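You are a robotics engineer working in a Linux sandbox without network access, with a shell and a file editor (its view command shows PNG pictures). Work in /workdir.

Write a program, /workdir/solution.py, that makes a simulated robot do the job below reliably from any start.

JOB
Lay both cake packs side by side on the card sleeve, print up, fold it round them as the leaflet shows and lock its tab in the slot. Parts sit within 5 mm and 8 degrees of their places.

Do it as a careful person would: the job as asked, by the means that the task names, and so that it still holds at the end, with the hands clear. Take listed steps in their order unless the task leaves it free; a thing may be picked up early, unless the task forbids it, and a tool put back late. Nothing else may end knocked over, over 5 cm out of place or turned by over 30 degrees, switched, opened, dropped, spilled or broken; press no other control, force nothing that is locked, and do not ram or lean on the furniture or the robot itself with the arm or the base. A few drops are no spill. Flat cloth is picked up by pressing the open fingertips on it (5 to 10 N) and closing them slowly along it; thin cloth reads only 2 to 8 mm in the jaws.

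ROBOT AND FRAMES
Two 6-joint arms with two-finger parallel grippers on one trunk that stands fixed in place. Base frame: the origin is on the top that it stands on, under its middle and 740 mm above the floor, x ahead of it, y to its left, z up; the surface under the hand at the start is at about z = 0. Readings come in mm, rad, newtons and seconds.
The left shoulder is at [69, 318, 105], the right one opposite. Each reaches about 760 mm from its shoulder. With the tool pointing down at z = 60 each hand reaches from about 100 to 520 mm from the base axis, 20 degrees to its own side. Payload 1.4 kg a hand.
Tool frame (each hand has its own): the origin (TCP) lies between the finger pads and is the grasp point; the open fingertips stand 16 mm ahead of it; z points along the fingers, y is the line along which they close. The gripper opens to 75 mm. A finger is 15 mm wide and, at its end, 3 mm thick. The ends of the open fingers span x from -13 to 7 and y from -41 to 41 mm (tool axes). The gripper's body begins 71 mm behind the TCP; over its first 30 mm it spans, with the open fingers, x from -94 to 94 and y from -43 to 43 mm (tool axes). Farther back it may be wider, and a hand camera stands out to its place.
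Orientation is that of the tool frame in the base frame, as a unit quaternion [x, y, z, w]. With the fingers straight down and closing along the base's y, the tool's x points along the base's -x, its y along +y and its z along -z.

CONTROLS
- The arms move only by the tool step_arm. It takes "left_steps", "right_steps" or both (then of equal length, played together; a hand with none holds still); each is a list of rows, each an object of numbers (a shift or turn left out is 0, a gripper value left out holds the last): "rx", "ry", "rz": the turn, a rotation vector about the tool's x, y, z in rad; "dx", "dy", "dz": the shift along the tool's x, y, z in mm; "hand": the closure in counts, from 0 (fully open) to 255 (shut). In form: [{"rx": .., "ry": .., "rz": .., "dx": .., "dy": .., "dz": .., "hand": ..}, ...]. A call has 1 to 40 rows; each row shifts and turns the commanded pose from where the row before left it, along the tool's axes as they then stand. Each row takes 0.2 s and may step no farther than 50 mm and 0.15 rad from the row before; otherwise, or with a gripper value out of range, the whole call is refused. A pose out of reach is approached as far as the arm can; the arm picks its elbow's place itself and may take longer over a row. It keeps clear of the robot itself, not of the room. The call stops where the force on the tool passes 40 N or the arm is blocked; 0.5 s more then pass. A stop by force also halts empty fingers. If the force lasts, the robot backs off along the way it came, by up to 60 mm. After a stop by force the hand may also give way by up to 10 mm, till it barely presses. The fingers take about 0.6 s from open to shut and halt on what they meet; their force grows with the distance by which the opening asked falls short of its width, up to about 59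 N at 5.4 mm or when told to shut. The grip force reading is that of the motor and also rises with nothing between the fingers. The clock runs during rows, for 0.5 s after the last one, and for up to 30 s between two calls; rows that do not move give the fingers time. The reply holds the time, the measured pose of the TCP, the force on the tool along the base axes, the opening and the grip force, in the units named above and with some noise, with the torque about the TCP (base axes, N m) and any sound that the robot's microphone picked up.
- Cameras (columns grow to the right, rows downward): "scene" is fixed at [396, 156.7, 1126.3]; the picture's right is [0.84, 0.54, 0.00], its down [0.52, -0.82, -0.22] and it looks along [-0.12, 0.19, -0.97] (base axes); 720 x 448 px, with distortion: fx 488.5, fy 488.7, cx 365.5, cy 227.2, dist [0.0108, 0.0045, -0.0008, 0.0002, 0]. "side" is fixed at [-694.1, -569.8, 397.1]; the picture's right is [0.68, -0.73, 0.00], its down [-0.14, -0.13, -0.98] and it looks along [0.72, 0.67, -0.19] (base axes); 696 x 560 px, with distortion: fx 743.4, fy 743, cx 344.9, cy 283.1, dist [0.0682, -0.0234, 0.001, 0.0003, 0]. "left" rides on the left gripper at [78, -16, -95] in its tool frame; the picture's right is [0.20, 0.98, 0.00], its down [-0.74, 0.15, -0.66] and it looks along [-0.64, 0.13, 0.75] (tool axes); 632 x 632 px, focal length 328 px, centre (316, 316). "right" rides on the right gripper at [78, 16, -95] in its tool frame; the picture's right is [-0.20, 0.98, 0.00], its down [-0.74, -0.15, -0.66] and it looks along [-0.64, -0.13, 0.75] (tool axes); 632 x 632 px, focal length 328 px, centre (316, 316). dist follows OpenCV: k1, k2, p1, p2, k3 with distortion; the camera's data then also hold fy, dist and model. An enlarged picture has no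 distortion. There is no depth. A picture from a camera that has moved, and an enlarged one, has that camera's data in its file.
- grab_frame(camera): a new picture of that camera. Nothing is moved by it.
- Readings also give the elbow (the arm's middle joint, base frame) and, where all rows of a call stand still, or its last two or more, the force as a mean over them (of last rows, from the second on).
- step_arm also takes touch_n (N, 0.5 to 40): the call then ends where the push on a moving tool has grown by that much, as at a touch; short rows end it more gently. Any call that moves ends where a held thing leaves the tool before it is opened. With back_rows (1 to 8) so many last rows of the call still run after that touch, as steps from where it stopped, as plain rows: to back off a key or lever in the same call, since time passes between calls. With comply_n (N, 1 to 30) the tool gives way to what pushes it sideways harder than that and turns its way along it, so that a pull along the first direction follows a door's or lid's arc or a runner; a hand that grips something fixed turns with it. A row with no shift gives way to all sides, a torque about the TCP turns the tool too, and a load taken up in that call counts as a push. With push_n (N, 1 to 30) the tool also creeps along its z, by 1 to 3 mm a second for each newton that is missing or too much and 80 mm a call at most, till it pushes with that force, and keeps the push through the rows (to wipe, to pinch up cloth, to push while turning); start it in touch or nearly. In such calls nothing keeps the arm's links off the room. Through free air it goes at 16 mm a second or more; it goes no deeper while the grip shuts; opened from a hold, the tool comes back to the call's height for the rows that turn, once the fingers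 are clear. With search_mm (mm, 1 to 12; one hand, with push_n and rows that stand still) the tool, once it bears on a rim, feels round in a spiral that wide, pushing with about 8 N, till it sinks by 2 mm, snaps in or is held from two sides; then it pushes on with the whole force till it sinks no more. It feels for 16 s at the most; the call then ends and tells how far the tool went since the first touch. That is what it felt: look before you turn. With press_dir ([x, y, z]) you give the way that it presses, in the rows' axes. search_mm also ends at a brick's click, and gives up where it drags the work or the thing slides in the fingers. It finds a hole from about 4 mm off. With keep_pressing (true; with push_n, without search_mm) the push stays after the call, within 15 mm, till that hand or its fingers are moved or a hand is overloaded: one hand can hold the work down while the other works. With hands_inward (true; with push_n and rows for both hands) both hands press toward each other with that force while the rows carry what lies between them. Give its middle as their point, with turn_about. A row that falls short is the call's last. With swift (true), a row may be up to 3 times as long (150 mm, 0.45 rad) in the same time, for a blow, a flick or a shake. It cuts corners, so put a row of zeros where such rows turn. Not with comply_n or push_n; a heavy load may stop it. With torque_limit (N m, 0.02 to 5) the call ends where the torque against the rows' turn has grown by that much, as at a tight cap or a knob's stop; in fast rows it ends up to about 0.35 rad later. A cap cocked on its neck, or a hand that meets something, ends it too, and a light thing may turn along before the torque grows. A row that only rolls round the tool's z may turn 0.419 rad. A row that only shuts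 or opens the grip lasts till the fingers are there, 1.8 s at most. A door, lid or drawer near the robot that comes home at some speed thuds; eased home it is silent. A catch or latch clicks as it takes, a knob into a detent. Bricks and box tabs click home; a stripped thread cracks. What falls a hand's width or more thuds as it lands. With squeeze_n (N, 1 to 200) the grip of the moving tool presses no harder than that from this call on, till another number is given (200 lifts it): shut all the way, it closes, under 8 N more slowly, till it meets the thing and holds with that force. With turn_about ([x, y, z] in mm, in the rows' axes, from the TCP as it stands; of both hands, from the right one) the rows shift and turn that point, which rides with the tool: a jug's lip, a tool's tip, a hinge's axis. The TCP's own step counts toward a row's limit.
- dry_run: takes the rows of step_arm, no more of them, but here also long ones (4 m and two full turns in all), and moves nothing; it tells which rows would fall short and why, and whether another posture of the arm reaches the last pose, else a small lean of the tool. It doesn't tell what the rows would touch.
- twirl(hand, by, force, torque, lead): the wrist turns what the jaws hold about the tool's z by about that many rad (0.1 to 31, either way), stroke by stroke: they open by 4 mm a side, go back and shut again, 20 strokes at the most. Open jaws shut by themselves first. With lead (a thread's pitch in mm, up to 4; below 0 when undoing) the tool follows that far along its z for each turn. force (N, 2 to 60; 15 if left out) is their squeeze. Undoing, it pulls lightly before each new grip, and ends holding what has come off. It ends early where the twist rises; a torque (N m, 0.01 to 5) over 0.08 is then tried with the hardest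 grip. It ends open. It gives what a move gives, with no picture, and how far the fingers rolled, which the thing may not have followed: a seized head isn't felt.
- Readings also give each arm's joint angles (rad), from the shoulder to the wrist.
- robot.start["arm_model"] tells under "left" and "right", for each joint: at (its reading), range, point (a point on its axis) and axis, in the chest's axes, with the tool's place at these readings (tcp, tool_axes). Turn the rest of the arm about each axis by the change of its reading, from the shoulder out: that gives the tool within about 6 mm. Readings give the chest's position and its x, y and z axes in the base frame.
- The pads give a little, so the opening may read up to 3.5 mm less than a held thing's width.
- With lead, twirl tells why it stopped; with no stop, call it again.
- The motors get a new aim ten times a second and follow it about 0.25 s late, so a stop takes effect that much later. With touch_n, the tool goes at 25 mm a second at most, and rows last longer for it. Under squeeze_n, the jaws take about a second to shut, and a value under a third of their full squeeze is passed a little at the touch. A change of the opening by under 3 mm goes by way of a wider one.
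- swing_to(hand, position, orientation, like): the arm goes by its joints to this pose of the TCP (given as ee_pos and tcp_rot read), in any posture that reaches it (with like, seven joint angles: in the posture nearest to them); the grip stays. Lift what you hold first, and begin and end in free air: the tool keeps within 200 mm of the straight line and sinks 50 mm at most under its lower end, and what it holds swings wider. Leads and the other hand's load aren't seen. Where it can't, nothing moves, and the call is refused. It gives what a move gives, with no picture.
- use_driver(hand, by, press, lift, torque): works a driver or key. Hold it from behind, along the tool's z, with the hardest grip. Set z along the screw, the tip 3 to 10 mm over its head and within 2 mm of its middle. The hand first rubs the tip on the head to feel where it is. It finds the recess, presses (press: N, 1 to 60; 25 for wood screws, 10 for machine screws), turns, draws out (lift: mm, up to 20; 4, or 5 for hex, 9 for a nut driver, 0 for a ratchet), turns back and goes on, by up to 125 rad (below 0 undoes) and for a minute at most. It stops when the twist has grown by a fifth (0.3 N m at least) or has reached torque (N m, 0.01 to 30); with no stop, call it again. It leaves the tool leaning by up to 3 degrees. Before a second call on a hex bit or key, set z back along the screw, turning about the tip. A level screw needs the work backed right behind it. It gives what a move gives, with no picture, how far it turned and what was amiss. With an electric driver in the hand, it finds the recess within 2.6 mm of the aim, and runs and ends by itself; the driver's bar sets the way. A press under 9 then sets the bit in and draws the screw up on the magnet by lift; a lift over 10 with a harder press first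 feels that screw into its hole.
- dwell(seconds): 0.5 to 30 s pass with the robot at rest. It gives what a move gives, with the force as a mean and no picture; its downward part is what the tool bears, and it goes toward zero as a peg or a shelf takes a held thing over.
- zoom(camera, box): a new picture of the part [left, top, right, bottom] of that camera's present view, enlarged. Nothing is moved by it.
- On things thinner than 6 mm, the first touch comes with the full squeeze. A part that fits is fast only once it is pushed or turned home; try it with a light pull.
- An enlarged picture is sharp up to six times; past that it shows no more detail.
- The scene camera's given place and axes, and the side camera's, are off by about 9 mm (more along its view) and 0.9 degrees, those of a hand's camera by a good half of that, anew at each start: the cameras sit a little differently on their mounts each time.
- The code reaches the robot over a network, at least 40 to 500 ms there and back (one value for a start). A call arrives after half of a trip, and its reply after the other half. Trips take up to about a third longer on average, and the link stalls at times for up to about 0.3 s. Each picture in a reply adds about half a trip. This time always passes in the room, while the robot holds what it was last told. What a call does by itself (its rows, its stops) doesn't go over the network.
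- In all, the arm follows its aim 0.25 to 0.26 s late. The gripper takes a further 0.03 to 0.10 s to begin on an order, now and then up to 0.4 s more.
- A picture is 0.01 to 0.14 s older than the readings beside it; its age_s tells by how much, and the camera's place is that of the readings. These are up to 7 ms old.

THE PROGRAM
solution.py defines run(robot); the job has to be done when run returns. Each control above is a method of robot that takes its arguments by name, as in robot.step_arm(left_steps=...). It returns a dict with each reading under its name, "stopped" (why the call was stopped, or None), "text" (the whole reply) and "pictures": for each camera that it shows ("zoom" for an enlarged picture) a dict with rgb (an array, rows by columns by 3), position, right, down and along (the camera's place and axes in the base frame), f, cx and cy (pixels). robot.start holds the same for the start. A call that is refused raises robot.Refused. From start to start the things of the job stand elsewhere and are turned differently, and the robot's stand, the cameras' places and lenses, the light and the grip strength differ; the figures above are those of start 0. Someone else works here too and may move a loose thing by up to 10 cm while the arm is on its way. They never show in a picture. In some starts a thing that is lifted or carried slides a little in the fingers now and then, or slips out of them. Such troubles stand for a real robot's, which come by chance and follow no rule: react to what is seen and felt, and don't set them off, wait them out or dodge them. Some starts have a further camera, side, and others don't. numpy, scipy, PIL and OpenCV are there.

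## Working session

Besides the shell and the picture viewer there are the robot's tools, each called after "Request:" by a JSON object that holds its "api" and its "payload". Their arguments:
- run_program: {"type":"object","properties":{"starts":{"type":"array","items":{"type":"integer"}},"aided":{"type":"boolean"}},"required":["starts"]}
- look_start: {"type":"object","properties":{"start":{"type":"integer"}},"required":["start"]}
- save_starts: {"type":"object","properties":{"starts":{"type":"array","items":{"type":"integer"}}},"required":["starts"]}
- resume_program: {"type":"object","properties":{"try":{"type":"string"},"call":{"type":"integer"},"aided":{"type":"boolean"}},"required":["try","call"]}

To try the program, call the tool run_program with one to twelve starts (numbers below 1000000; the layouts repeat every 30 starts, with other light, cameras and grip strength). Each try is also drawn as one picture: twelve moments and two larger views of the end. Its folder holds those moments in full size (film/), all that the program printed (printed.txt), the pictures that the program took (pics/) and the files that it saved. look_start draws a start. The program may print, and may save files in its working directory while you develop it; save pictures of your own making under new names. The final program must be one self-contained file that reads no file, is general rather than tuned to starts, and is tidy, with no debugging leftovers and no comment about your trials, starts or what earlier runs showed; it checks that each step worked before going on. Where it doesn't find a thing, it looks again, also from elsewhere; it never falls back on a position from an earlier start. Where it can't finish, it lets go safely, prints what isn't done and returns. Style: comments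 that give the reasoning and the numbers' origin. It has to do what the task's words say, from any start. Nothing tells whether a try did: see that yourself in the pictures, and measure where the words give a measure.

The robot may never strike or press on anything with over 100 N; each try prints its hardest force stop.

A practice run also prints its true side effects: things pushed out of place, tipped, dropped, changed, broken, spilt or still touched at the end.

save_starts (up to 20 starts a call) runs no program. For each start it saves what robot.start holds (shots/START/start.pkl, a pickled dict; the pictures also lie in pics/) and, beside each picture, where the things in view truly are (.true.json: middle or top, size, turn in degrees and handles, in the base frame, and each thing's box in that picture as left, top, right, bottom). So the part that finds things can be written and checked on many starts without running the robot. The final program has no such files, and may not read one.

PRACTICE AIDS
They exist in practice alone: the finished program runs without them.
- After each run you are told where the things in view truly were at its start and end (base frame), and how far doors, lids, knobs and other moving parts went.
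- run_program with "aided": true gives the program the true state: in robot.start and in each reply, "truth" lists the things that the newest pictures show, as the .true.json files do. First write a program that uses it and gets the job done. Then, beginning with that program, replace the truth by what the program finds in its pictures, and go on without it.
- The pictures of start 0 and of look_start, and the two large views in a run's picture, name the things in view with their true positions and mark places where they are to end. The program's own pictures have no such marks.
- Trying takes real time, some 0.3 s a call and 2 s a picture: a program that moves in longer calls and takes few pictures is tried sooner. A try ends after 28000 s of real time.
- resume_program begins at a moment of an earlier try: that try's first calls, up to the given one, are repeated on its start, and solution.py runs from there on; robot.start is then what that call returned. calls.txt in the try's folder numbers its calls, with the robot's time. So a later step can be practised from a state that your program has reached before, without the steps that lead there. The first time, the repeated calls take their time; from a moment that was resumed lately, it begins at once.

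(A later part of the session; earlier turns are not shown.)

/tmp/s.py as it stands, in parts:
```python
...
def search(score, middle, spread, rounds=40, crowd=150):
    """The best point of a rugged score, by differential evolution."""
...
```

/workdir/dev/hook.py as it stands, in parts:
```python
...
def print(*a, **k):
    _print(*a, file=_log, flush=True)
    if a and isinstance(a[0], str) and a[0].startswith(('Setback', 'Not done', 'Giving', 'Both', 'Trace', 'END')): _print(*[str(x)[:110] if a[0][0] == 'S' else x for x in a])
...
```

Request:
{"api": "run_program", "payload": {"starts": [86,87,88,89,90,91,92,93,94,95,96,97], "aided": true}}

```text
start 86: the program ran to its end; ended at 397 s after 198 calls; force stops 0; side effects: none; picture: runs/066_start86/film.png
truly, at the start (base frame, mm): card sleeve middle [254.0, 256.0, 1.0], turned -133.0 degrees; cake pack middle [336.0, 441.0, 20.0], turned -1.0 degrees; cake pack middle [455.0, 540.0, 20.0], turned 152.0 degrees; twin pack leaflet middle [395.0, 62.0, 133.0], turned -121.0 degrees; card sleeve side wall middle [197.0, 196.0, 1.0], turned to -0.0 degrees (shut 90.0, open 0.0); card sleeve top panel middle [145.0, 142.0, 1.0], turned to -0.0 degrees (shut 90.0, open 0.0); card sleeve tab wall middle [95.0, 88.0, 8.0], turned to 20.0 degrees (shut 90.0, open 0.0)
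truly, at the end (base frame, mm): card sleeve middle [361.0, 459.0, 1.0], turned 120.0 degrees; cake pack middle [371.0, 442.0, 22.0], turned 30.0 degrees; cake pack middle [346.0, 485.0, 22.0], turned -150.0 degrees; twin pack leaflet middle [395.0, 62.0, 133.0], turned -121.0 degrees; card sleeve tab wall middle [384.0, 419.0, 23.0], turned to 88.3 degrees (shut 90.0, open 0.0); card sleeve top panel middle [357.0, 466.0, 44.0], turned to 91.4 degrees (shut 90.0, open 0.0); card sleeve side wall middle [331.0, 512.0, 23.0], turned to 88.5 degrees (shut 90.0, open 0.0)
truly, parts that move: card sleeve side wall turns from 90 (shut) to 0 (open) degrees: -0 at the start, -0.1 to 95.1 on the way, 88.5 at the end; card sleeve top panel turns from 90 (shut) to 0 (open) degrees: -0 at the start, -0.1 to 91.4 on the way, 91.4 at the end; card sleeve tab wall turns from 90 (shut) to 0 (open) degrees: 20 at the start, 19.6 to 140.5 on the way, 88.3 at the end
Both packs are in the sleeve, and its tab is locked.
END 198 calls 584s T[361 459 120] f[88, 91, 88] P(-19.7,-0.2,22/90) P(30.0,-0.0,22/90) | B[358 462 120] f[88 92 88] P(31.4,-0.3,22/90) P(-18.3,-0.7,22/90)

start 87: the program ran to its end; ended at 370 s after 163 calls; force stops 0; side effects: none; picture: runs/066_start87/film.png
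truly, at the start (base frame, mm): card sleeve middle [234.0, 221.0, 1.0], turned 25.0 degrees; cake pack middle [258.0, 422.0, 20.0], turned -37.0 degrees; cake pack middle [453.0, 461.0, 20.0], turned -9.0 degrees; card sleeve top panel middle [377.0, 288.0, 1.0], turned to -0.0 degrees (shut 90.0, open 0.0); card sleeve side wall middle [309.0, 256.0, 1.0], turned to -0.0 degrees (shut 90.0, open 0.0); card sleeve tab wall middle [443.0, 319.0, 8.0], turned to 20.0 degrees (shut 90.0, open 0.0); twin pack leaflet middle [516.0, 129.0, 133.0], turned -121.0 degrees
truly, at the end (base frame, mm): card sleeve middle [313.0, 154.0, 1.0], turned 57.0 degrees; cake pack middle [330.0, 180.0, 22.0], turned -33.0 degrees; cake pack middle [304.0, 138.0, 22.0], turned -33.0 degrees; card sleeve tab wall middle [288.0, 116.0, 23.0], turned to 87.8 degrees (shut 90.0, open 0.0); card sleeve top panel middle [318.0, 161.0, 44.0], turned to 91.6 degrees (shut 90.0, open 0.0); card sleeve side wall middle [347.0, 205.0, 23.0], turned to 88.3 degrees (shut 90.0, open 0.0); twin pack leaflet middle [516.0, 129.0, 133.0], turned -121.0 degrees
truly, parts that move: card sleeve top panel turns from 90 (shut) to 0 (open) degrees: -0 at the start, -0.1 to 91.6 on the way, 91.6 at the end; card sleeve side wall turns from 90 (shut) to 0 (open) degrees: -0 at the start, -0 to 95.4 on the way, 88.3 at the end; card sleeve tab wall turns from 90 (shut) to 0 (open) degrees: 20 at the start, 19.8 to 142.8 on the way, 87.8 at the end
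Both packs are in the sleeve, and its tab is locked.
END 163 calls 529s T[313 154  57] f[88, 92, 88] P(31.1,-0.1,22/90) P(-18.3,-1.2,22/90) | B[319 149  56] f[88 92 87] P(-18.4,-1.2,22/90) P(31.1,0.4,22/90)

start 88: the program ran to its end; ended at 490 s after 230 calls; force stops 0; side effects: none; picture: runs/066_start88/film.png
truly, at the start (base frame, mm): card sleeve middle [269.0, 204.0, 1.0], turned -171.0 degrees; cake pack middle [425.0, 391.0, 20.0], turned -15.0 degrees; cake pack middle [441.0, 572.0, 20.0], turned 146.0 degrees; twin pack leaflet middle [338.0, -20.0, 133.0], turned -142.0 degrees; card sleeve side wall middle [188.0, 191.0, 1.0], turned to -0.0 degrees (shut 90.0, open 0.0); card sleeve top panel middle [113.0, 179.0, 1.0], turned to -0.0 degrees (shut 90.0, open 0.0); card sleeve tab wall middle [41.0, 167.0, 8.0], turned to 20.0 degrees (shut 90.0, open 0.0)
truly, at the end (base frame, mm): card sleeve middle [397.0, 459.0, 1.0], turned 129.0 degrees; cake pack middle [405.0, 446.0, 22.0], turned 39.0 degrees; cake pack middle [373.0, 484.0, 22.0], turned -141.0 degrees; card sleeve tab wall middle [425.0, 425.0, 23.0], turned to 82.7 degrees (shut 90.0, open 0.0); card sleeve top panel middle [390.0, 468.0, 44.0], turned to 96.2 degrees (shut 90.0, open 0.0); card sleeve side wall middle [357.0, 508.0, 23.0], turned to 83.7 degrees (shut 90.0, open 0.0); twin pack leaflet middle [338.0, -20.0, 133.0], turned -142.0 degrees
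truly, parts that move: card sleeve side wall turns from 90 (shut) to 0 (open) degrees: -0 at the start, -0 to 95.8 on the way, 83.7 at the end; card sleeve top panel turns from 90 (shut) to 0 (open) degrees: -0 at the start, -0.1 to 96.2 on the way, 96.2 at the end; card sleeve tab wall turns from 90 (shut) to 0 (open) degrees: 20 at the start, 19.6 to 140.6 on the way, 82.7 at the end
Both packs are in the sleeve, and its tab is locked.
END 230 calls 683s T[397 459 129] f[84, 96, 83] P(-15.1,2.0,22/90) P(34.5,2.9,22/90) | B[388 467 129] f[83 96 84] P(34.9,2.0,22/90) P(-14.0,1.8,22/90)

start 89: the program ran to its end; ended at 464 s after 221 calls; force stops 0; side effects: none; picture: runs/066_start89/film.png
truly, at the start (base frame, mm): card sleeve middle [228.0, 286.0, 1.0], turned -135.0 degrees; cake pack middle [390.0, 533.0, 20.0], turned 119.0 degrees; cake pack middle [517.0, 381.0, 20.0], turned 135.0 degrees; twin pack leaflet middle [391.0, 76.0, 133.0], turned -137.0 degrees; card sleeve side wall middle [170.0, 228.0, 1.0], turned to -0.0 degrees (shut 90.0, open 0.0)
truly, at the end (base frame, mm): card sleeve middle [428.0, 505.0, 1.0], turned 123.0 degrees; cake pack middle [408.0, 533.0, 22.0], turned 33.0 degrees; cake pack middle [436.0, 492.0, 22.0], turned -147.0 degrees; card sleeve tab wall middle [452.0, 469.0, 23.0], turned to 83.5 degrees (shut 90.0, open 0.0); card sleeve top panel middle [422.0, 516.0, 44.0], turned to 96.8 degrees (shut 90.0, open 0.0); card sleeve side wall middle [394.0, 558.0, 23.0], turned to 83.0 degrees (shut 90.0, open 0.0); twin pack leaflet middle [391.0, 76.0, 133.0], turned -137.0 degrees
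truly, parts that move: card sleeve side wall turns from 90 (shut) to 0 (open) degrees: -0 at the start, -0.1 to 90 on the way, 83 at the end; card sleeve top panel turns from 90 (shut) to 0 (open) degrees: -0 at the start, -0.1 to 96.8 on the way, 96.8 at the end; card sleeve tab wall turns from 90 (shut) to 0 (open) degrees: 20 at the start, 19.8 to 140.6 on the way, 83.5 at the end
Setback: stopped in row 16 (left hand): the held thing left the tool; the commanded pose is now the measured one
Both packs are in the sleeve, and its tab is locked.
END 221 calls 619s T[428 505 123] f[83, 97, 84] P(34.4,1.5,22/90) P(-15.3,0.4,22/90) | B[433 512 123] f[83 97 83] P(35.4,1.0,22/90) P(-14.5,0.2,22/89)

start 90: the program ran to its end; ended at 329 s after 161 calls; force stops 0; side effects: none; picture: runs/066_start90/film.png
truly, at the start (base frame, mm): card sleeve middle [189.0, 221.0, 1.0], turned 62.0 degrees; cake pack middle [286.0, 492.0, 20.0], turned 146.0 degrees; cake pack middle [434.0, 553.0, 20.0], turned -165.0 degrees; card sleeve tab wall middle [297.0, 425.0, 8.0], turned to 20.0 degrees (shut 90.0, open 0.0); card sleeve top panel middle [263.0, 360.0, 1.0], turned to -0.0 degrees (shut 90.0, open 0.0); twin pack leaflet middle [430.0, 24.0, 133.0], turned -122.0 degrees; card sleeve side wall middle [228.0, 294.0, 1.0], turned to -0.0 degrees (shut 90.0, open 0.0)
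truly, at the end (base frame, mm): card sleeve middle [352.0, 397.0, 1.0], turned 111.0 degrees; cake pack middle [338.0, 429.0, 22.0], turned -159.0 degrees; cake pack middle [357.0, 382.0, 22.0], turned -159.0 degrees; card sleeve tab wall middle [368.0, 356.0, 23.0], turned to 82.5 degrees (shut 90.0, open 0.0); card sleeve top panel middle [347.0, 408.0, 44.0], turned to 97.0 degrees (shut 90.0, open 0.0); twin pack leaflet middle [430.0, 24.0, 133.0], turned -122.0 degrees; card sleeve side wall middle [329.0, 456.0, 23.0], turned to 82.9 degrees (shut 90.0, open 0.0)
truly, parts that move: card sleeve tab wall turns from 90 (shut) to 0 (open) degrees: 20 at the start, 20 to 141.1 on the way, 82.5 at the end; card sleeve top panel turns from 90 (shut) to 0 (open) degrees: -0 at the start, -0 to 99.6 on the way, 97 at the end; card sleeve side wall turns from 90 (shut) to 0 (open) degrees: -0 at the start, -0 to 82.9 on the way, 82.9 at the end
Both packs are in the sleeve, and its tab is locked.
END 161 calls 506s T[352 397 111] f[83, 97, 82] P(34.9,1.6,22/90) P(-15.8,0.7,22/90) | B[366 406 111] f[82 97 81] P(-14.7,0.1,22/90) P(35.2,0.9,22/90)

start 91: the program ran to its end; ended at 439 s after 196 calls; force stops 0; side effects: none; picture: runs/066_start91/film.png
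truly, at the start (base frame, mm): card sleeve middle [219.0, 256.0, 1.0], turned -138.0 degrees; cake pack middle [213.0, 436.0, 20.0], turned -75.0 degrees; cake pack middle [415.0, 560.0, 20.0], turned 161.0 degrees; twin pack leaflet middle [342.0, 113.0, 133.0], turned -143.0 degrees; card sleeve side wall middle [158.0, 201.0, 1.0], turned to -0.0 degrees (shut 90.0, open 0.0)
truly, at the end (base frame, mm): card sleeve middle [428.0, 534.0, 1.0], turned 134.0 degrees; cake pack middle [440.0, 520.0, 22.0], turned -136.0 degrees; cake pack middle [406.0, 556.0, 22.0], turned -136.0 degrees; card sleeve side wall middle [386.0, 578.0, 23.0], turned to 89.4 degrees (shut 90.0, open 0.0); card sleeve top panel middle [423.0, 539.0, 44.0], turned to 90.6 degrees (shut 90.0, open 0.0); card sleeve tab wall middle [461.0, 501.0, 23.0], turned to 89.6 degrees (shut 90.0, open 0.0); twin pack leaflet middle [342.0, 113.0, 133.0], turned -143.0 degrees
truly, parts that move: card sleeve side wall turns from 90 (shut) to 0 (open) degrees: -0 at the start, -0 to 94.3 on the way, 89.4 at the end; card sleeve top panel turns from 90 (shut) to 0 (open) degrees: -0 at the start, -0.2 to 90.6 on the way, 90.6 at the end; card sleeve tab wall turns from 90 (shut) to 0 (open) degrees: 20 at the start, 19.4 to 141.2 on the way, 89.6 at the end
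Both packs are in the sleeve, and its tab is locked.
END 196 calls 599s T[428 534 134] f[89, 91, 90] P(-18.4,1.1,22/90) P(31.1,0.5,22/90) | B[445 539 134] f[89 91 89] P(31.5,-0.1,22/90) P(-18.6,0.9,22/90)

start 92: the program ran to its end; ended at 439 s after 214 calls; force stops 0; side effects: none; picture: runs/066_start92/film.png
truly, at the start (base frame, mm): card sleeve middle [250.0, 296.0, 1.0], turned -127.0 degrees; cake pack middle [483.0, 383.0, 20.0], turned -76.0 degrees; cake pack middle [332.0, 540.0, 20.0], turned 88.0 degrees; twin pack leaflet middle [453.0, 71.0, 133.0], turned -140.0 degrees; card sleeve side wall middle [201.0, 230.0, 1.0], turned to -0.0 degrees (shut 90.0, open 0.0); card sleeve tab wall middle [112.0, 111.0, 8.0], turned to 20.0 degrees (shut 90.0, open 0.0)
truly, at the end (base frame, mm): card sleeve middle [370.0, 433.0, 1.0], turned 117.0 degrees; cake pack middle [379.0, 417.0, 22.0], turned -153.0 degrees; cake pack middle [356.0, 465.0, 22.0], turned 27.0 degrees; card sleeve tab wall middle [391.0, 393.0, 23.0], turned to 85.5 degrees (shut 90.0, open 0.0); card sleeve top panel middle [366.0, 442.0, 44.0], turned to 93.5 degrees (shut 90.0, open 0.0); twin pack leaflet middle [453.0, 71.0, 133.0], turned -140.0 degrees; card sleeve side wall middle [342.0, 488.0, 23.0], turned to 86.4 degrees (shut 90.0, open 0.0)
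truly, parts that move: card sleeve side wall turns from 90 (shut) to 0 (open) degrees: -0 at the start, -0 to 93.4 on the way, 86.4 at the end; card sleeve tab wall turns from 90 (shut) to 0 (open) degrees: 20 at the start, 19.7 to 140.4 on the way, 85.5 at the end; card sleeve top panel turns from 90 (shut) to 0 (open) degrees: -0 at the start, -0 to 93.5 on the way, 93.5 at the end
Both packs are in the sleeve, and its tab is locked.
END 214 calls 627s T[370 433 117] f[86, 94, 86] P(-18.3,-0.8,22/90) P(34.9,-2.1,22/90) | B[366 434 117] f[87 93 86] P(-17.0,-0.8,22/89) P(33.6,-2.3,22/90)

start 93: the program ran to its end; ended at 444 s after 216 calls; force stops 0; side effects: none; picture: runs/066_start93/film.png
truly, at the start (base frame, mm): card sleeve middle [201.0, 216.0, 1.0], turned 155.0 degrees; cake pack middle [332.0, 318.0, 20.0], turned 144.0 degrees; cake pack middle [359.0, 499.0, 20.0], turned 102.0 degrees; twin pack leaflet middle [411.0, 16.0, 133.0], turned -137.0 degrees; card sleeve tab wall middle [-10.0, 312.0, 8.0], turned to 20.0 degrees (shut 90.0, open 0.0); card sleeve top panel middle [57.0, 282.0, 1.0], turned to -0.0 degrees (shut 90.0, open 0.0); card sleeve side wall middle [126.0, 251.0, 1.0], turned to -0.0 degrees (shut 90.0, open 0.0)
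truly, at the end (base frame, mm): card sleeve middle [393.0, 401.0, 1.0], turned 113.0 degrees; cake pack middle [399.0, 386.0, 22.0], turned -157.0 degrees; cake pack middle [381.0, 433.0, 22.0], turned 23.0 degrees; card sleeve top panel middle [389.0, 412.0, 44.0], turned to 97.0 degrees (shut 90.0, open 0.0); card sleeve side wall middle [368.0, 459.0, 23.0], turned to 82.6 degrees (shut 90.0, open 0.0); card sleeve tab wall middle [411.0, 360.0, 24.0], turned to 82.2 degrees (shut 90.0, open 0.0); twin pack leaflet middle [411.0, 16.0, 133.0], turned -137.0 degrees
truly, parts that move: card sleeve tab wall turns from 90 (shut) to 0 (open) degrees: 20 at the start, 19.8 to 141.5 on the way, 82.2 at the end; card sleeve top panel turns from 90 (shut) to 0 (open) degrees: -0 at the start, -0.1 to 100.5 on the way, 97 at the end; card sleeve side wall turns from 90 (shut) to 0 (open) degrees: -0 at the start, -0.1 to 82.6 on the way, 82.6 at the end
Both packs are in the sleeve, and its tab is locked.
END 216 calls 652s T[393 401 113] f[83, 97, 82] P(-16.2,0.3,22/90) P(34.1,-1.5,22/90) | B[383 399 114] f[82 97 82] P(35.2,-1.4,22/90) P(-14.7,0.4,22/90)

start 94: the program ran to its end; ended at 423 s after 212 calls; force stops 0; side effects: none; picture: runs/066_start94/film.png
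truly, at the start (base frame, mm): card sleeve middle [164.0, 120.0, 1.0], turned 137.0 degrees; cake pack middle [219.0, 402.0, 20.0], turned 127.0 degrees; cake pack middle [367.0, 496.0, 20.0], turned 102.0 degrees; twin pack leaflet middle [356.0, -5.0, 133.0], turned -129.0 degrees; card sleeve tab wall middle [-4.0, 278.0, 8.0], turned to 20.0 degrees (shut 90.0, open 0.0); card sleeve top panel middle [50.0, 228.0, 1.0], turned to -0.0 degrees (shut 90.0, open 0.0); card sleeve side wall middle [104.0, 176.0, 1.0], turned to -0.0 degrees (shut 90.0, open 0.0)
truly, at the end (base frame, mm): card sleeve middle [451.0, 495.0, 1.0], turned 117.0 degrees; cake pack middle [462.0, 481.0, 22.0], turned -153.0 degrees; cake pack middle [435.0, 524.0, 22.0], turned 27.0 degrees; card sleeve side wall middle [423.0, 550.0, 23.0], turned to 84.7 degrees (shut 90.0, open 0.0); twin pack leaflet middle [356.0, -5.0, 133.0], turned -129.0 degrees; card sleeve top panel middle [446.0, 504.0, 44.0], turned to 95.2 degrees (shut 90.0, open 0.0); card sleeve tab wall middle [472.0, 455.0, 23.0], turned to 83.6 degrees (shut 90.0, open 0.0)
truly, parts that move: card sleeve tab wall turns from 90 (shut) to 0 (open) degrees: 20 at the start, 19.9 to 141.2 on the way, 83.6 at the end; card sleeve top panel turns from 90 (shut) to 0 (open) degrees: -0 at the start, -0.4 to 95.2 on the way, 95.2 at the end; card sleeve side wall turns from 90 (shut) to 0 (open) degrees: -0 at the start, -0 to 93.7 on the way, 84.7 at the end
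Both packs are in the sleeve, and its tab is locked.
END 212 calls 635s T[451 495 117] f[85, 95, 84] P(-17.5,-3.4,22/90) P(33.1,1.1,22/90) | B[455 473 117] f[84 95 83] P(33.7,0.2,22/90) P(-16.4,-3.4,22/90)

start 95: the program ran to its end; ended at 553 s after 233 calls; force stops 0; side effects: none; picture: runs/066_start95/film.png
truly, at the start (base frame, mm): card sleeve middle [158.0, -167.0, 1.0], turned -158.0 degrees; cake pack middle [213.0, -332.0, 20.0], turned 93.0 degrees; cake pack middle [-4.0, -537.0, 20.0], turned -65.0 degrees; card sleeve side wall middle [81.0, -197.0, 1.0], turned to -0.0 degrees (shut 90.0, open 0.0); card sleeve top panel middle [11.0, -225.0, 1.0], turned to -0.0 degrees (shut 90.0, open 0.0)
truly, at the end (base frame, mm): card sleeve middle [176.0, -641.0, 1.0], turned -166.0 degrees; cake pack middle [192.0, -638.0, 22.0], turned 104.0 degrees; cake pack middle [143.0, -647.0, 22.0], turned -76.0 degrees
truly, parts that move: card sleeve side wall turns from 90 (shut) to 0 (open) degrees: -0 at the start, -0 to 90.9 on the way, 84.2 at the end; card sleeve top panel turns from 90 (shut) to 0 (open) degrees: -0 at the start, -0.1 to 95.6 on the way, 95.6 at the end; card sleeve tab wall turns from 90 (shut) to 0 (open) degrees: 20 at the start, 19.9 to 141.9 on the way, 84.5 at the end
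Setback: a pack is not to be found
Both packs are in the sleeve, and its tab is locked.
END 233 calls 709s T[ 176 -641 -166] f[84, 96, 84] P(-16.3,1.0,22/90) P(33.5,-2.2,22/90) | B[ 182 -640 -167] f[84 96 84] P(-17.1,1.6,22/91) P(34.2,-0.2,22/90)

start 96: the program ran to its end; ended at 549 s after 235 calls; force stops 0; side effects: none; picture: runs/066_start96/film.png
truly, at the start (base frame, mm): card sleeve middle [128.0, 173.0, 1.0], turned 151.0 degrees; cake pack middle [243.0, 302.0, 20.0], turned 51.0 degrees; cake pack middle [396.0, 431.0, 20.0], turned 111.0 degrees; twin pack leaflet middle [428.0, 34.0, 133.0], turned -130.0 degrees; card sleeve top panel middle [-10.0, 249.0, 1.0], turned to -0.0 degrees (shut 90.0, open 0.0); card sleeve tab wall middle [-75.0, 285.0, 8.0], turned to 20.0 degrees (shut 90.0, open 0.0); card sleeve side wall middle [55.0, 213.0, 1.0], turned to -0.0 degrees (shut 90.0, open 0.0)
truly, at the end (base frame, mm): card sleeve middle [385.0, 444.0, 1.0], turned 118.0 degrees; cake pack middle [392.0, 427.0, 22.0], turned 28.0 degrees; cake pack middle [370.0, 472.0, 22.0], turned -152.0 degrees; twin pack leaflet middle [428.0, 34.0, 133.0], turned -130.0 degrees; card sleeve tab wall middle [406.0, 404.0, 23.0], turned to 88.1 degrees (shut 90.0, open 0.0); card sleeve top panel middle [381.0, 452.0, 44.0], turned to 92.5 degrees (shut 90.0, open 0.0); card sleeve side wall middle [356.0, 498.0, 23.0], turned to 87.4 degrees (shut 90.0, open 0.0)
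truly, parts that move: card sleeve top panel turns from 90 (shut) to 0 (open) degrees: -0 at the start, -0.8 to 92.5 on the way, 92.5 at the end; card sleeve tab wall turns from 90 (shut) to 0 (open) degrees: 20 at the start, 19.5 to 141.7 on the way, 88.1 at the end; card sleeve side wall turns from 90 (shut) to 0 (open) degrees: -0 at the start, -0.1 to 94.6 on the way, 87.4 at the end
Both packs are in the sleeve, and its tab is locked.
END 235 calls 755s T[385 444 118] f[87, 92, 88] P(-18.3,1.8,22/90) P(31.8,0.1,22/90) | B[376 428 118] f[87 93 87] P(-17.9,0.8,22/90) P(32.2,-0.9,22/90)

start 97: the program ran to its end; ended at 498 s after 241 calls; force stops 0; side effects: none; picture: runs/066_start97/film.png
truly, at the start (base frame, mm): card sleeve middle [228.0, 298.0, 1.0], turned -139.0 degrees; cake pack middle [355.0, 376.0, 20.0], turned -132.0 degrees; cake pack middle [304.0, 477.0, 20.0], turned 171.0 degrees; card sleeve side wall middle [166.0, 244.0, 1.0], turned to -0.0 degrees (shut 90.0, open 0.0); card sleeve top panel middle [109.0, 194.0, 1.0], turned to -0.0 degrees (shut 90.0, open 0.0); twin pack leaflet middle [455.0, 112.0, 133.0], turned -140.0 degrees; card sleeve tab wall middle [54.0, 146.0, 8.0], turned to 20.0 degrees (shut 90.0, open 0.0)
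truly, at the end (base frame, mm): card sleeve middle [436.0, 498.0, 1.0], turned 123.0 degrees; cake pack middle [419.0, 527.0, 22.0], turned -147.0 degrees; cake pack middle [444.0, 484.0, 22.0], turned -147.0 degrees; card sleeve top panel middle [430.0, 508.0, 44.0], turned to 96.3 degrees (shut 90.0, open 0.0); card sleeve side wall middle [402.0, 550.0, 23.0], turned to 83.5 degrees (shut 90.0, open 0.0); card sleeve tab wall middle [460.0, 461.0, 23.0], turned to 84.0 degrees (shut 90.0, open 0.0); twin pack leaflet middle [455.0, 112.0, 133.0], turned -140.0 degrees
truly, parts that move: card sleeve side wall turns from 90 (shut) to 0 (open) degrees: -0 at the start, -0.1 to 90.6 on the way, 83.5 at the end; card sleeve top panel turns from 90 (shut) to 0 (open) degrees: -0 at the start, -0.2 to 96.3 on the way, 96.3 at the end; card sleeve tab wall turns from 90 (shut) to 0 (open) degrees: 20 at the start, 19.3 to 140.7 on the way, 84 at the end
Setback: stopped in row 12 (left hand): the held thing left the tool; the commanded pose is now the measured one
Both packs are in the sleeve, and its tab is locked.
END 241 calls 678s T[436 498 123] f[84, 96, 84] P(33.6,-1.5,22/90) P(-16.1,0.9,22/90) | B[450 502 122] f[83 97 83] P(34.7,-2.0,22/90) P(-15.6,0.6,22/90)
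```

```bash
cd /workdir; cat > dev/ph.py <<'EOF'
import sys,re
for d in sys.argv[1:]:
    L=open(d+'/log.txt').read().split('\n'); out=[]
    for l in L:
        tag=None
        for k,t in (('< lay_packs','lay'),('< snug_packs','snug'),("'astride', 18",'ast'),("'pinched'",'pin'),('< crease','cre'),('square [0]','over'),('square [1]','open'),('dbg tab','t'),('< tuck_in','in'),('END','end')):
            if k in l: tag=t
        m=re.search(r'T\[[^\]]*\]( tilt\d+)? f\[([^\]]*)\]([^|]*)',l)
        if tag and m:
            p=sorted(float(x) for x in re.findall(r'P\((-?[\d.]+),',m.group(3)))
            s=' '.join('%.0f'%x for x in p)+('' if tag in('lay','snug','ast','pin') else ' /'+m.group(2).split(',')[0])
            if not (tag=='t' and out and out[-1]=='t:'+s): out.append(tag+':'+s)
    print(d[-7:],' | '.join(out))
EOF
python3 dev/ph.py runs/066_*
```

```text
start86 lay:-22 35 | snug:-20 35 | ast:-20 35 | pin:-20 31 | cre:-20 31 /37 | over:-21 30 /95 | open:-20 31 /95 | t:-20 31 /89 | t:-20 30 /88 | in:-20 30 /88 | end:-20 30 /88
start87 lay:-23 35 | snug:-19 35 | ast:-19 35 | pin:-18 36 | cre:-18 35 /45 | over:-20 31 /95 | open:-20 31 /95 | t:-20 31 /90 | t:-20 31 /89 | t:-18 31 /88 | in:-18 31 /88 | end:-18 31 /88
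start88 lay:-24 35 | snug:-19 35 | ast:-19 35 | pin:-19 34 | cre:-18 34 /44 | over:-19 30 /96 | open:-19 30 /96 | t:-19 30 /91 | t:-19 31 /88 | t:-19 32 /88 | t:-15 34 /88 | t:-15 34 /85 | t:-15 34 /83 | in:-15 34 /84 | end:-15 34 /84
start89 lay:-23 34 | snug:-19 34 | ast:-19 34 | pin:-18 36 | cre:-18 35 /32 | over:-18 35 /89 | open:-18 35 /90 | t:-15 34 /86 | t:-15 34 /85 | t:-15 34 /83 | t:-15 34 /82 | t:-15 34 /83 | in:-15 34 /83 | end:-15 34 /83
start90 lay:-23 38 | snug:-18 38 | ast:-18 38 | pin:-18 37 | cre:-19 35 /28 | over:-19 34 /81 | open:-18 34 /76 | t:-17 34 /77 | t:-16 35 /80 | t:-16 35 /82 | in:-16 35 /83 | end:-16 35 /83
start91 lay:-21 40 | snug:-18 40 | ast:-18 40 | pin:-18 38 | cre:-18 34 /37 | over:-18 31 /94 | open:-18 31 /94 | t:-19 31 /89 | t:-18 31 /89 | in:-18 31 /89 | end:-18 31 /89
start92 lay:-24 34 | snug:-20 34 | ast:-20 34 | pin:-19 35 | cre:-19 34 /35 | over:-20 32 /93 | open:-20 32 /93 | t:-20 32 /88 | t:-19 32 /88 | t:-18 32 /87 | t:-18 32 /86 | in:-18 35 /86 | end:-18 35 /86
start93 lay:-22 35 | snug:-19 34 | ast:-19 34 | pin:-18 36 | cre:-18 36 /27 | over:-18 35 /80 | open:-18 35 /72 | t:-17 35 /77 | t:-15 35 /81 | t:-16 34 /83 | in:-16 34 /83 | end:-16 34 /83
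start94 lay:-24 34 | snug:-18 34 | ast:-18 34 | pin:-19 32 | cre:-19 32 /39 | over:-19 32 /94 | open:-19 32 /94 | t:-19 32 /88 | t:-20 32 /85 | t:-18 32 /85 | t:-18 32 /86 | t:-18 33 /84 | in:-18 33 /85 | end:-18 33 /85
start95 lay:-25 34 | snug:-18 34 | ast:-18 34 | pin:-18 35 | cre:-18 34 /33 | over:-18 34 /91 | open:-18 34 /91 | t:-18 34 /85 | t:-16 34 /85 | in:-16 34 /84 | end:-16 34 /84
start96 lay:-25 34 | snug:-19 34 | ast:-19 34 | pin:-18 32 | cre:-20 32 /36 | over:-20 31 /94 | open:-20 31 /94 | t:-20 31 /88 | t:-18 32 /87 | in:-18 32 /87 | end:-18 32 /87
start97 lay:-23 34 | snug:-18 34 | ast:-18 34 | pin:-17 35 | cre:-18 34 /32 | over:-18 34 /88 | open:-18 34 /89 | t:-18 34 /84 | t:-17 34 /85 | t:-17 34 /84 | t:-17 34 /83 | t:-16 34 /83 | in:-16 34 /84 | end:-16 34 /84
```

```bash
cd /workdir; for s in 90 91; do echo "== $s"; sed -n '/> lay_packs/,/< snug_packs/p' runs/066_start$s/log.txt | grep -v "travel miss\|^[0-9]* >" | tail -27 | cut -c1-215 | sed 's/F\[[^T]* T/T/; s/f\[[^]]*\]//g; s/ok\[[^]]*\] no\[\] //'; done
```

```text
== 90
        T[348 407 112]  P(34.3,-3.1,43/89) P(103.2,-134.4,20/83)
65 settle 1.1 -> 1.1 in 0
69 settle 1.3 -> 0.8 in 3
72 < release B[ 1.2  1.  53. ] A[63.3  1.  52.4] w62.1 miss2.1 T[348 407 112]  P(34.0,1.4,22/90) P(103.2,-134.4,20/83)
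73 see hand [0, 1, 2] [114  52 103]/[114  52 104] 0.5s jump[1.6 0.4 1.2] B[362 415 111]  P(103.5,-134.1,20/83) P(34.1,1.1,22/90)
        T[348 407 112]  P(34.0,1.4,22/90) P(103.2,-134.4,20/83)
75 see hand [0, 1, 2] [  0 104  12]/[  0 104  14] 0.2s jump[-2.1 -1.1  0.2] B[362 415 111]  P(103.6,-134.6,20/83) P(34.1,1.1,22/90)
        T[348 407 112]  P(34.0,1.4,22/90) P(103.2,-134.4,20/83)
77 settle 4.0 -> 1.4 in 1
78 settle 1.7 -> 1.7 in 0
80 < pick_up B[  78.3 -129.2   44.5] A[ 127.  -135.4   44.4] w49.1 miss5.2 T[348 407 112]  P(34.0,1.4,22/90) P(103.0,-132.2,43/83)
82 see hand [0, 1, 2] [18 57 46]/[18 57 46] 0.5s jump[-0.3  0.9  0.8] B[362 415 111]  P(-36.1,-0.3,44/90) P(34.1,1.1,22/90)
        T[348 407 112]  P(34.0,1.4,22/90) P(-36.4,0.7,45/90)
84 settle 1.4 -> 0.5 in 1
88 settle 1.8 -> 1.9 in 3
91 < release B[-50.1   0.4  52.6] A[ 4.   0.8 52.8] w54.1 miss2.0 T[347 408 112]  P(38.1,0.8,22/89) P(-22.8,-0.5,22/91)
92 see hand [0, 1, 2] [49 74 54]/[49 75 56] 0.5s jump[-1.3 -0.2 -2.2] B[361 416 111]  P(-24.1,-0.2,22/91) P(34.9,1.0,22/90)
        T[347 408 112]  P(38.1,0.8,22/89) P(-22.8,-0.5,22/91)
92 < lay_packs B[-51.4  -0.1  50.4] A[ 2.7  0.4 50.7] w54.1 miss2.0 FNone T[347 408 112]  P(38.1,0.8,22/89) P(-22.8,-0.5,22/91)
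94 see hand [0, 1, 2] [109  60  70]/[118  62  71] 0.4s jump[-1.7 -0.1 -0. ] B[361 416 111]  P(-24.0,-0.4,22/91) P(35.6,1.0,22/90)
        T[347 408 112]  P(38.1,0.8,22/89) P(-22.8,-0.5,22/91)
98 settle 1.6 -> 0.9 in 2
100 settle 2.1 -> 1.0 in 1
101 dbg square [  2. -24.] true [252.3  16. ] B[-43.    0.2  19.9] A[25.5  0.1 50.4] w74.9 miss1.0 FNone T[347 408 112]  P(38.1,0.8,22/89) P(-17.5,-0.5,22/89)
104 see hand [0, 1, 2] [113  51  68]/[121  52  68] 0.4s jump[-2.2  0.4 -0.3] B[360 417 111]  P(-18.5,-0.6,22/88) P(35.9,1.0,22/90)
        T[347 408 112]  P(38.1,0.8,22/89) P(-17.5,-0.5,22/88)
104 < snug_packs B[-16.    2.3  57.6] A[52.2  1.8 88.4] w74.9 miss2.5 FNone T[347 408 112]  P(38.1,0.8,22/89) P(-17.5,-0.5,22/88)
== 91
        T[430 534 134]  P(80.2,224.2,20/151) P(36.0,2.8,39/90 tilt2)
107 settle 4.8 -> 0.3 in 2
109 settle 3.4 -> 0.7 in 1
112 < release B[ 1.6 -3.1 62.2] A[63.8 -3.1 62.7] w62.2 miss5.1 T[430 534 134]  P(80.2,224.2,20/151) P(34.6,1.3,22/90)
113 see hand [0, 1, 2] [89 95  0]/[90 95  0] 0.5s jump[0.2 0.1 0.4] B[445 540 133]  P(34.7,0.2,22/90) P(78.7,223.8,20/151)
        T[430 534 134]  P(80.2,224.2,20/151) P(34.6,1.3,22/90)
115 see hand [0, 1, 2] [34 21 95]/[34 21 96] 0.2s jump[-1.2  0.7  0.3] B[445 539 133]  P(34.6,0.2,22/90) P(79.5,223.5,20/151)
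        T[430 534 134]  P(80.2,224.2,20/151) P(34.6,1.3,22/90)
117 settle 3.0 -> 0.6 in 1
118 settle 0.9 -> 0.9 in 0
120 < pick_up B[ 68.7 202.8  46.7] A[ 92.4 245.9  46.7] w49.2 miss2.6 T[430 534 134]  P(81.6,227.0,43/151) P(34.6,1.3,22/90)
122 see hand [0, 1, 2] [17 43 56]/[17 44 56] 0.5s jump[-0.2 -0.5  1.5] B[445 539 133]  P(34.6,0.2,22/90) P(-36.9,-1.8,43/90)
        T[430 534 134]  P(-36.1,0.1,44/90 tilt1) P(34.6,1.3,22/90)
126 settle 2.6 -> 0.7 in 3
130 settle 1.2 -> 1.4 in 3
133 < release B[-48.9  -2.5  57.6] A[ 5.1 -2.5 57.4] w54.0 miss3.1 T[429 534 134]  P(-21.2,1.0,22/90) P(40.3,-0.0,22/88)
134 see hand [0, 1, 2] [47 48 68]/[47 56 73] 0.4s jump[-1.6  0.7 -3.2] B[446 540 133]  P(35.6,0.2,22/90) P(-22.7,0.9,22/90)
        T[429 534 134]  P(-21.2,1.0,22/90) P(40.3,-0.0,22/88)
134 < lay_packs B[-50.5  -2.   54.4] A[ 3.5 -2.3 54.2] w54.0 miss3.1 FNone T[429 534 134]  P(-21.2,1.0,22/90) P(40.3,-0.0,22/88)
136 see hand [0, 1, 2] [106  66  51]/[111  70  54] 0.3s jump[-0.6  0.1 -0.3] B[446 541 133]  P(36.3,0.3,22/90) P(-22.8,0.9,22/90)
        T[429 534 134]  P(-21.2,1.0,22/90) P(40.3,-0.0,22/88)
139 settle 2.5 -> 0.7 in 1
141 settle 1.4 -> 1.0 in 1
142 dbg square [  2.  -22.8] true [252.5  15.4] B[-44.7   0.   20.7] A[23.9 -0.4 51.1] w75.1 miss1.0 FNone T[429 534 134]  P(-18.4,1.1,22/90) P(40.3,-0.0,22/88)
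145 see hand [0, 1, 2] [108  68  57]/[110  68  58] 0.5s jump[-2.1  0.3 -0.2] B[447 542 134]  P(36.9,0.4,22/90) P(-20.1,1.0,22/89)
        T[429 534 134]  P(-18.4,1.1,22/90) P(40.3,-0.0,22/88)
145 < snug_packs B[-15.6   1.6  57.7] A[52.8  1.  88.8] w75.1 miss1.8 FNone T[429 534 134]  P(-18.4,1.1,22/90) P(40.3,-0.0,22/88)
```

```bash
cd /workdir && ls && ls src dev && wc -l src/* && cat dev/build.sh && diff -r src bak/src_2215 && echo same
```

```text
__pycache__
bak
dev
pics
runs
shots
solution.py
src
start0
view
dev:
build.sh
cal1.py
cal2.py
cal3.py
cal4.py
cal_006_start29.pkl
ck.py
e1.py
e10.py
e11.py
e12.py
e13.py
e14.py
e15.py
e16.py
e17.py
e18.py
e19.py
e2.py
e20.py
e21.py
e22.py
e23.py
e24.py
e3.py
e4.py
e5.py
e6.py
e7.py
e8.py
e9.py
ed.py
ekf.py
hook.py
kin.py
kin0.py
last.sh
leaf.py
lib0.py
lib1.py
lib2.py
lk.sh
log.sh
m.png
mock.py
mont.py
ortho.py
ov_arm.py
overview.py
p1.py
p2.py
packs.sh
ph.py
plan.py
poses_006_start29.pkl
px.py
py.py
r61.py
r_swing.py
replay.py
res.py
rp.py
rp2.py
rp3.py
rp4.py
rp5.py
survey.pkl
survey.py
t.py
t_guard.py
t_guard2.py
t_k.py
t_lock.py
t_plan.py
t_route.py
t_see.py
t_strokes.py
t_survey.py
tips.py
v73.png
vis0.py
x_guard.py
x_reach.py
x_rot.py
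ybias.py

src:
a_geometry.py
b_things.py
c_belief.py
d_plans.py
e_motion.py
f_cell.py
g_job.py
   182 src/a_geometry.py
   261 src/b_things.py
   378 src/c_belief.py
   402 src/d_plans.py
   110 src/e_motion.py
   273 src/f_cell.py
   502 src/g_job.py
  2108 total
#!/bin/bash
# usage: build.sh [dev files...]
cd /workdir; cat src/[a-z]_*.py "$@" > solution.py; python3 -m py_compile solution.py && wc -l solution.py
same
```

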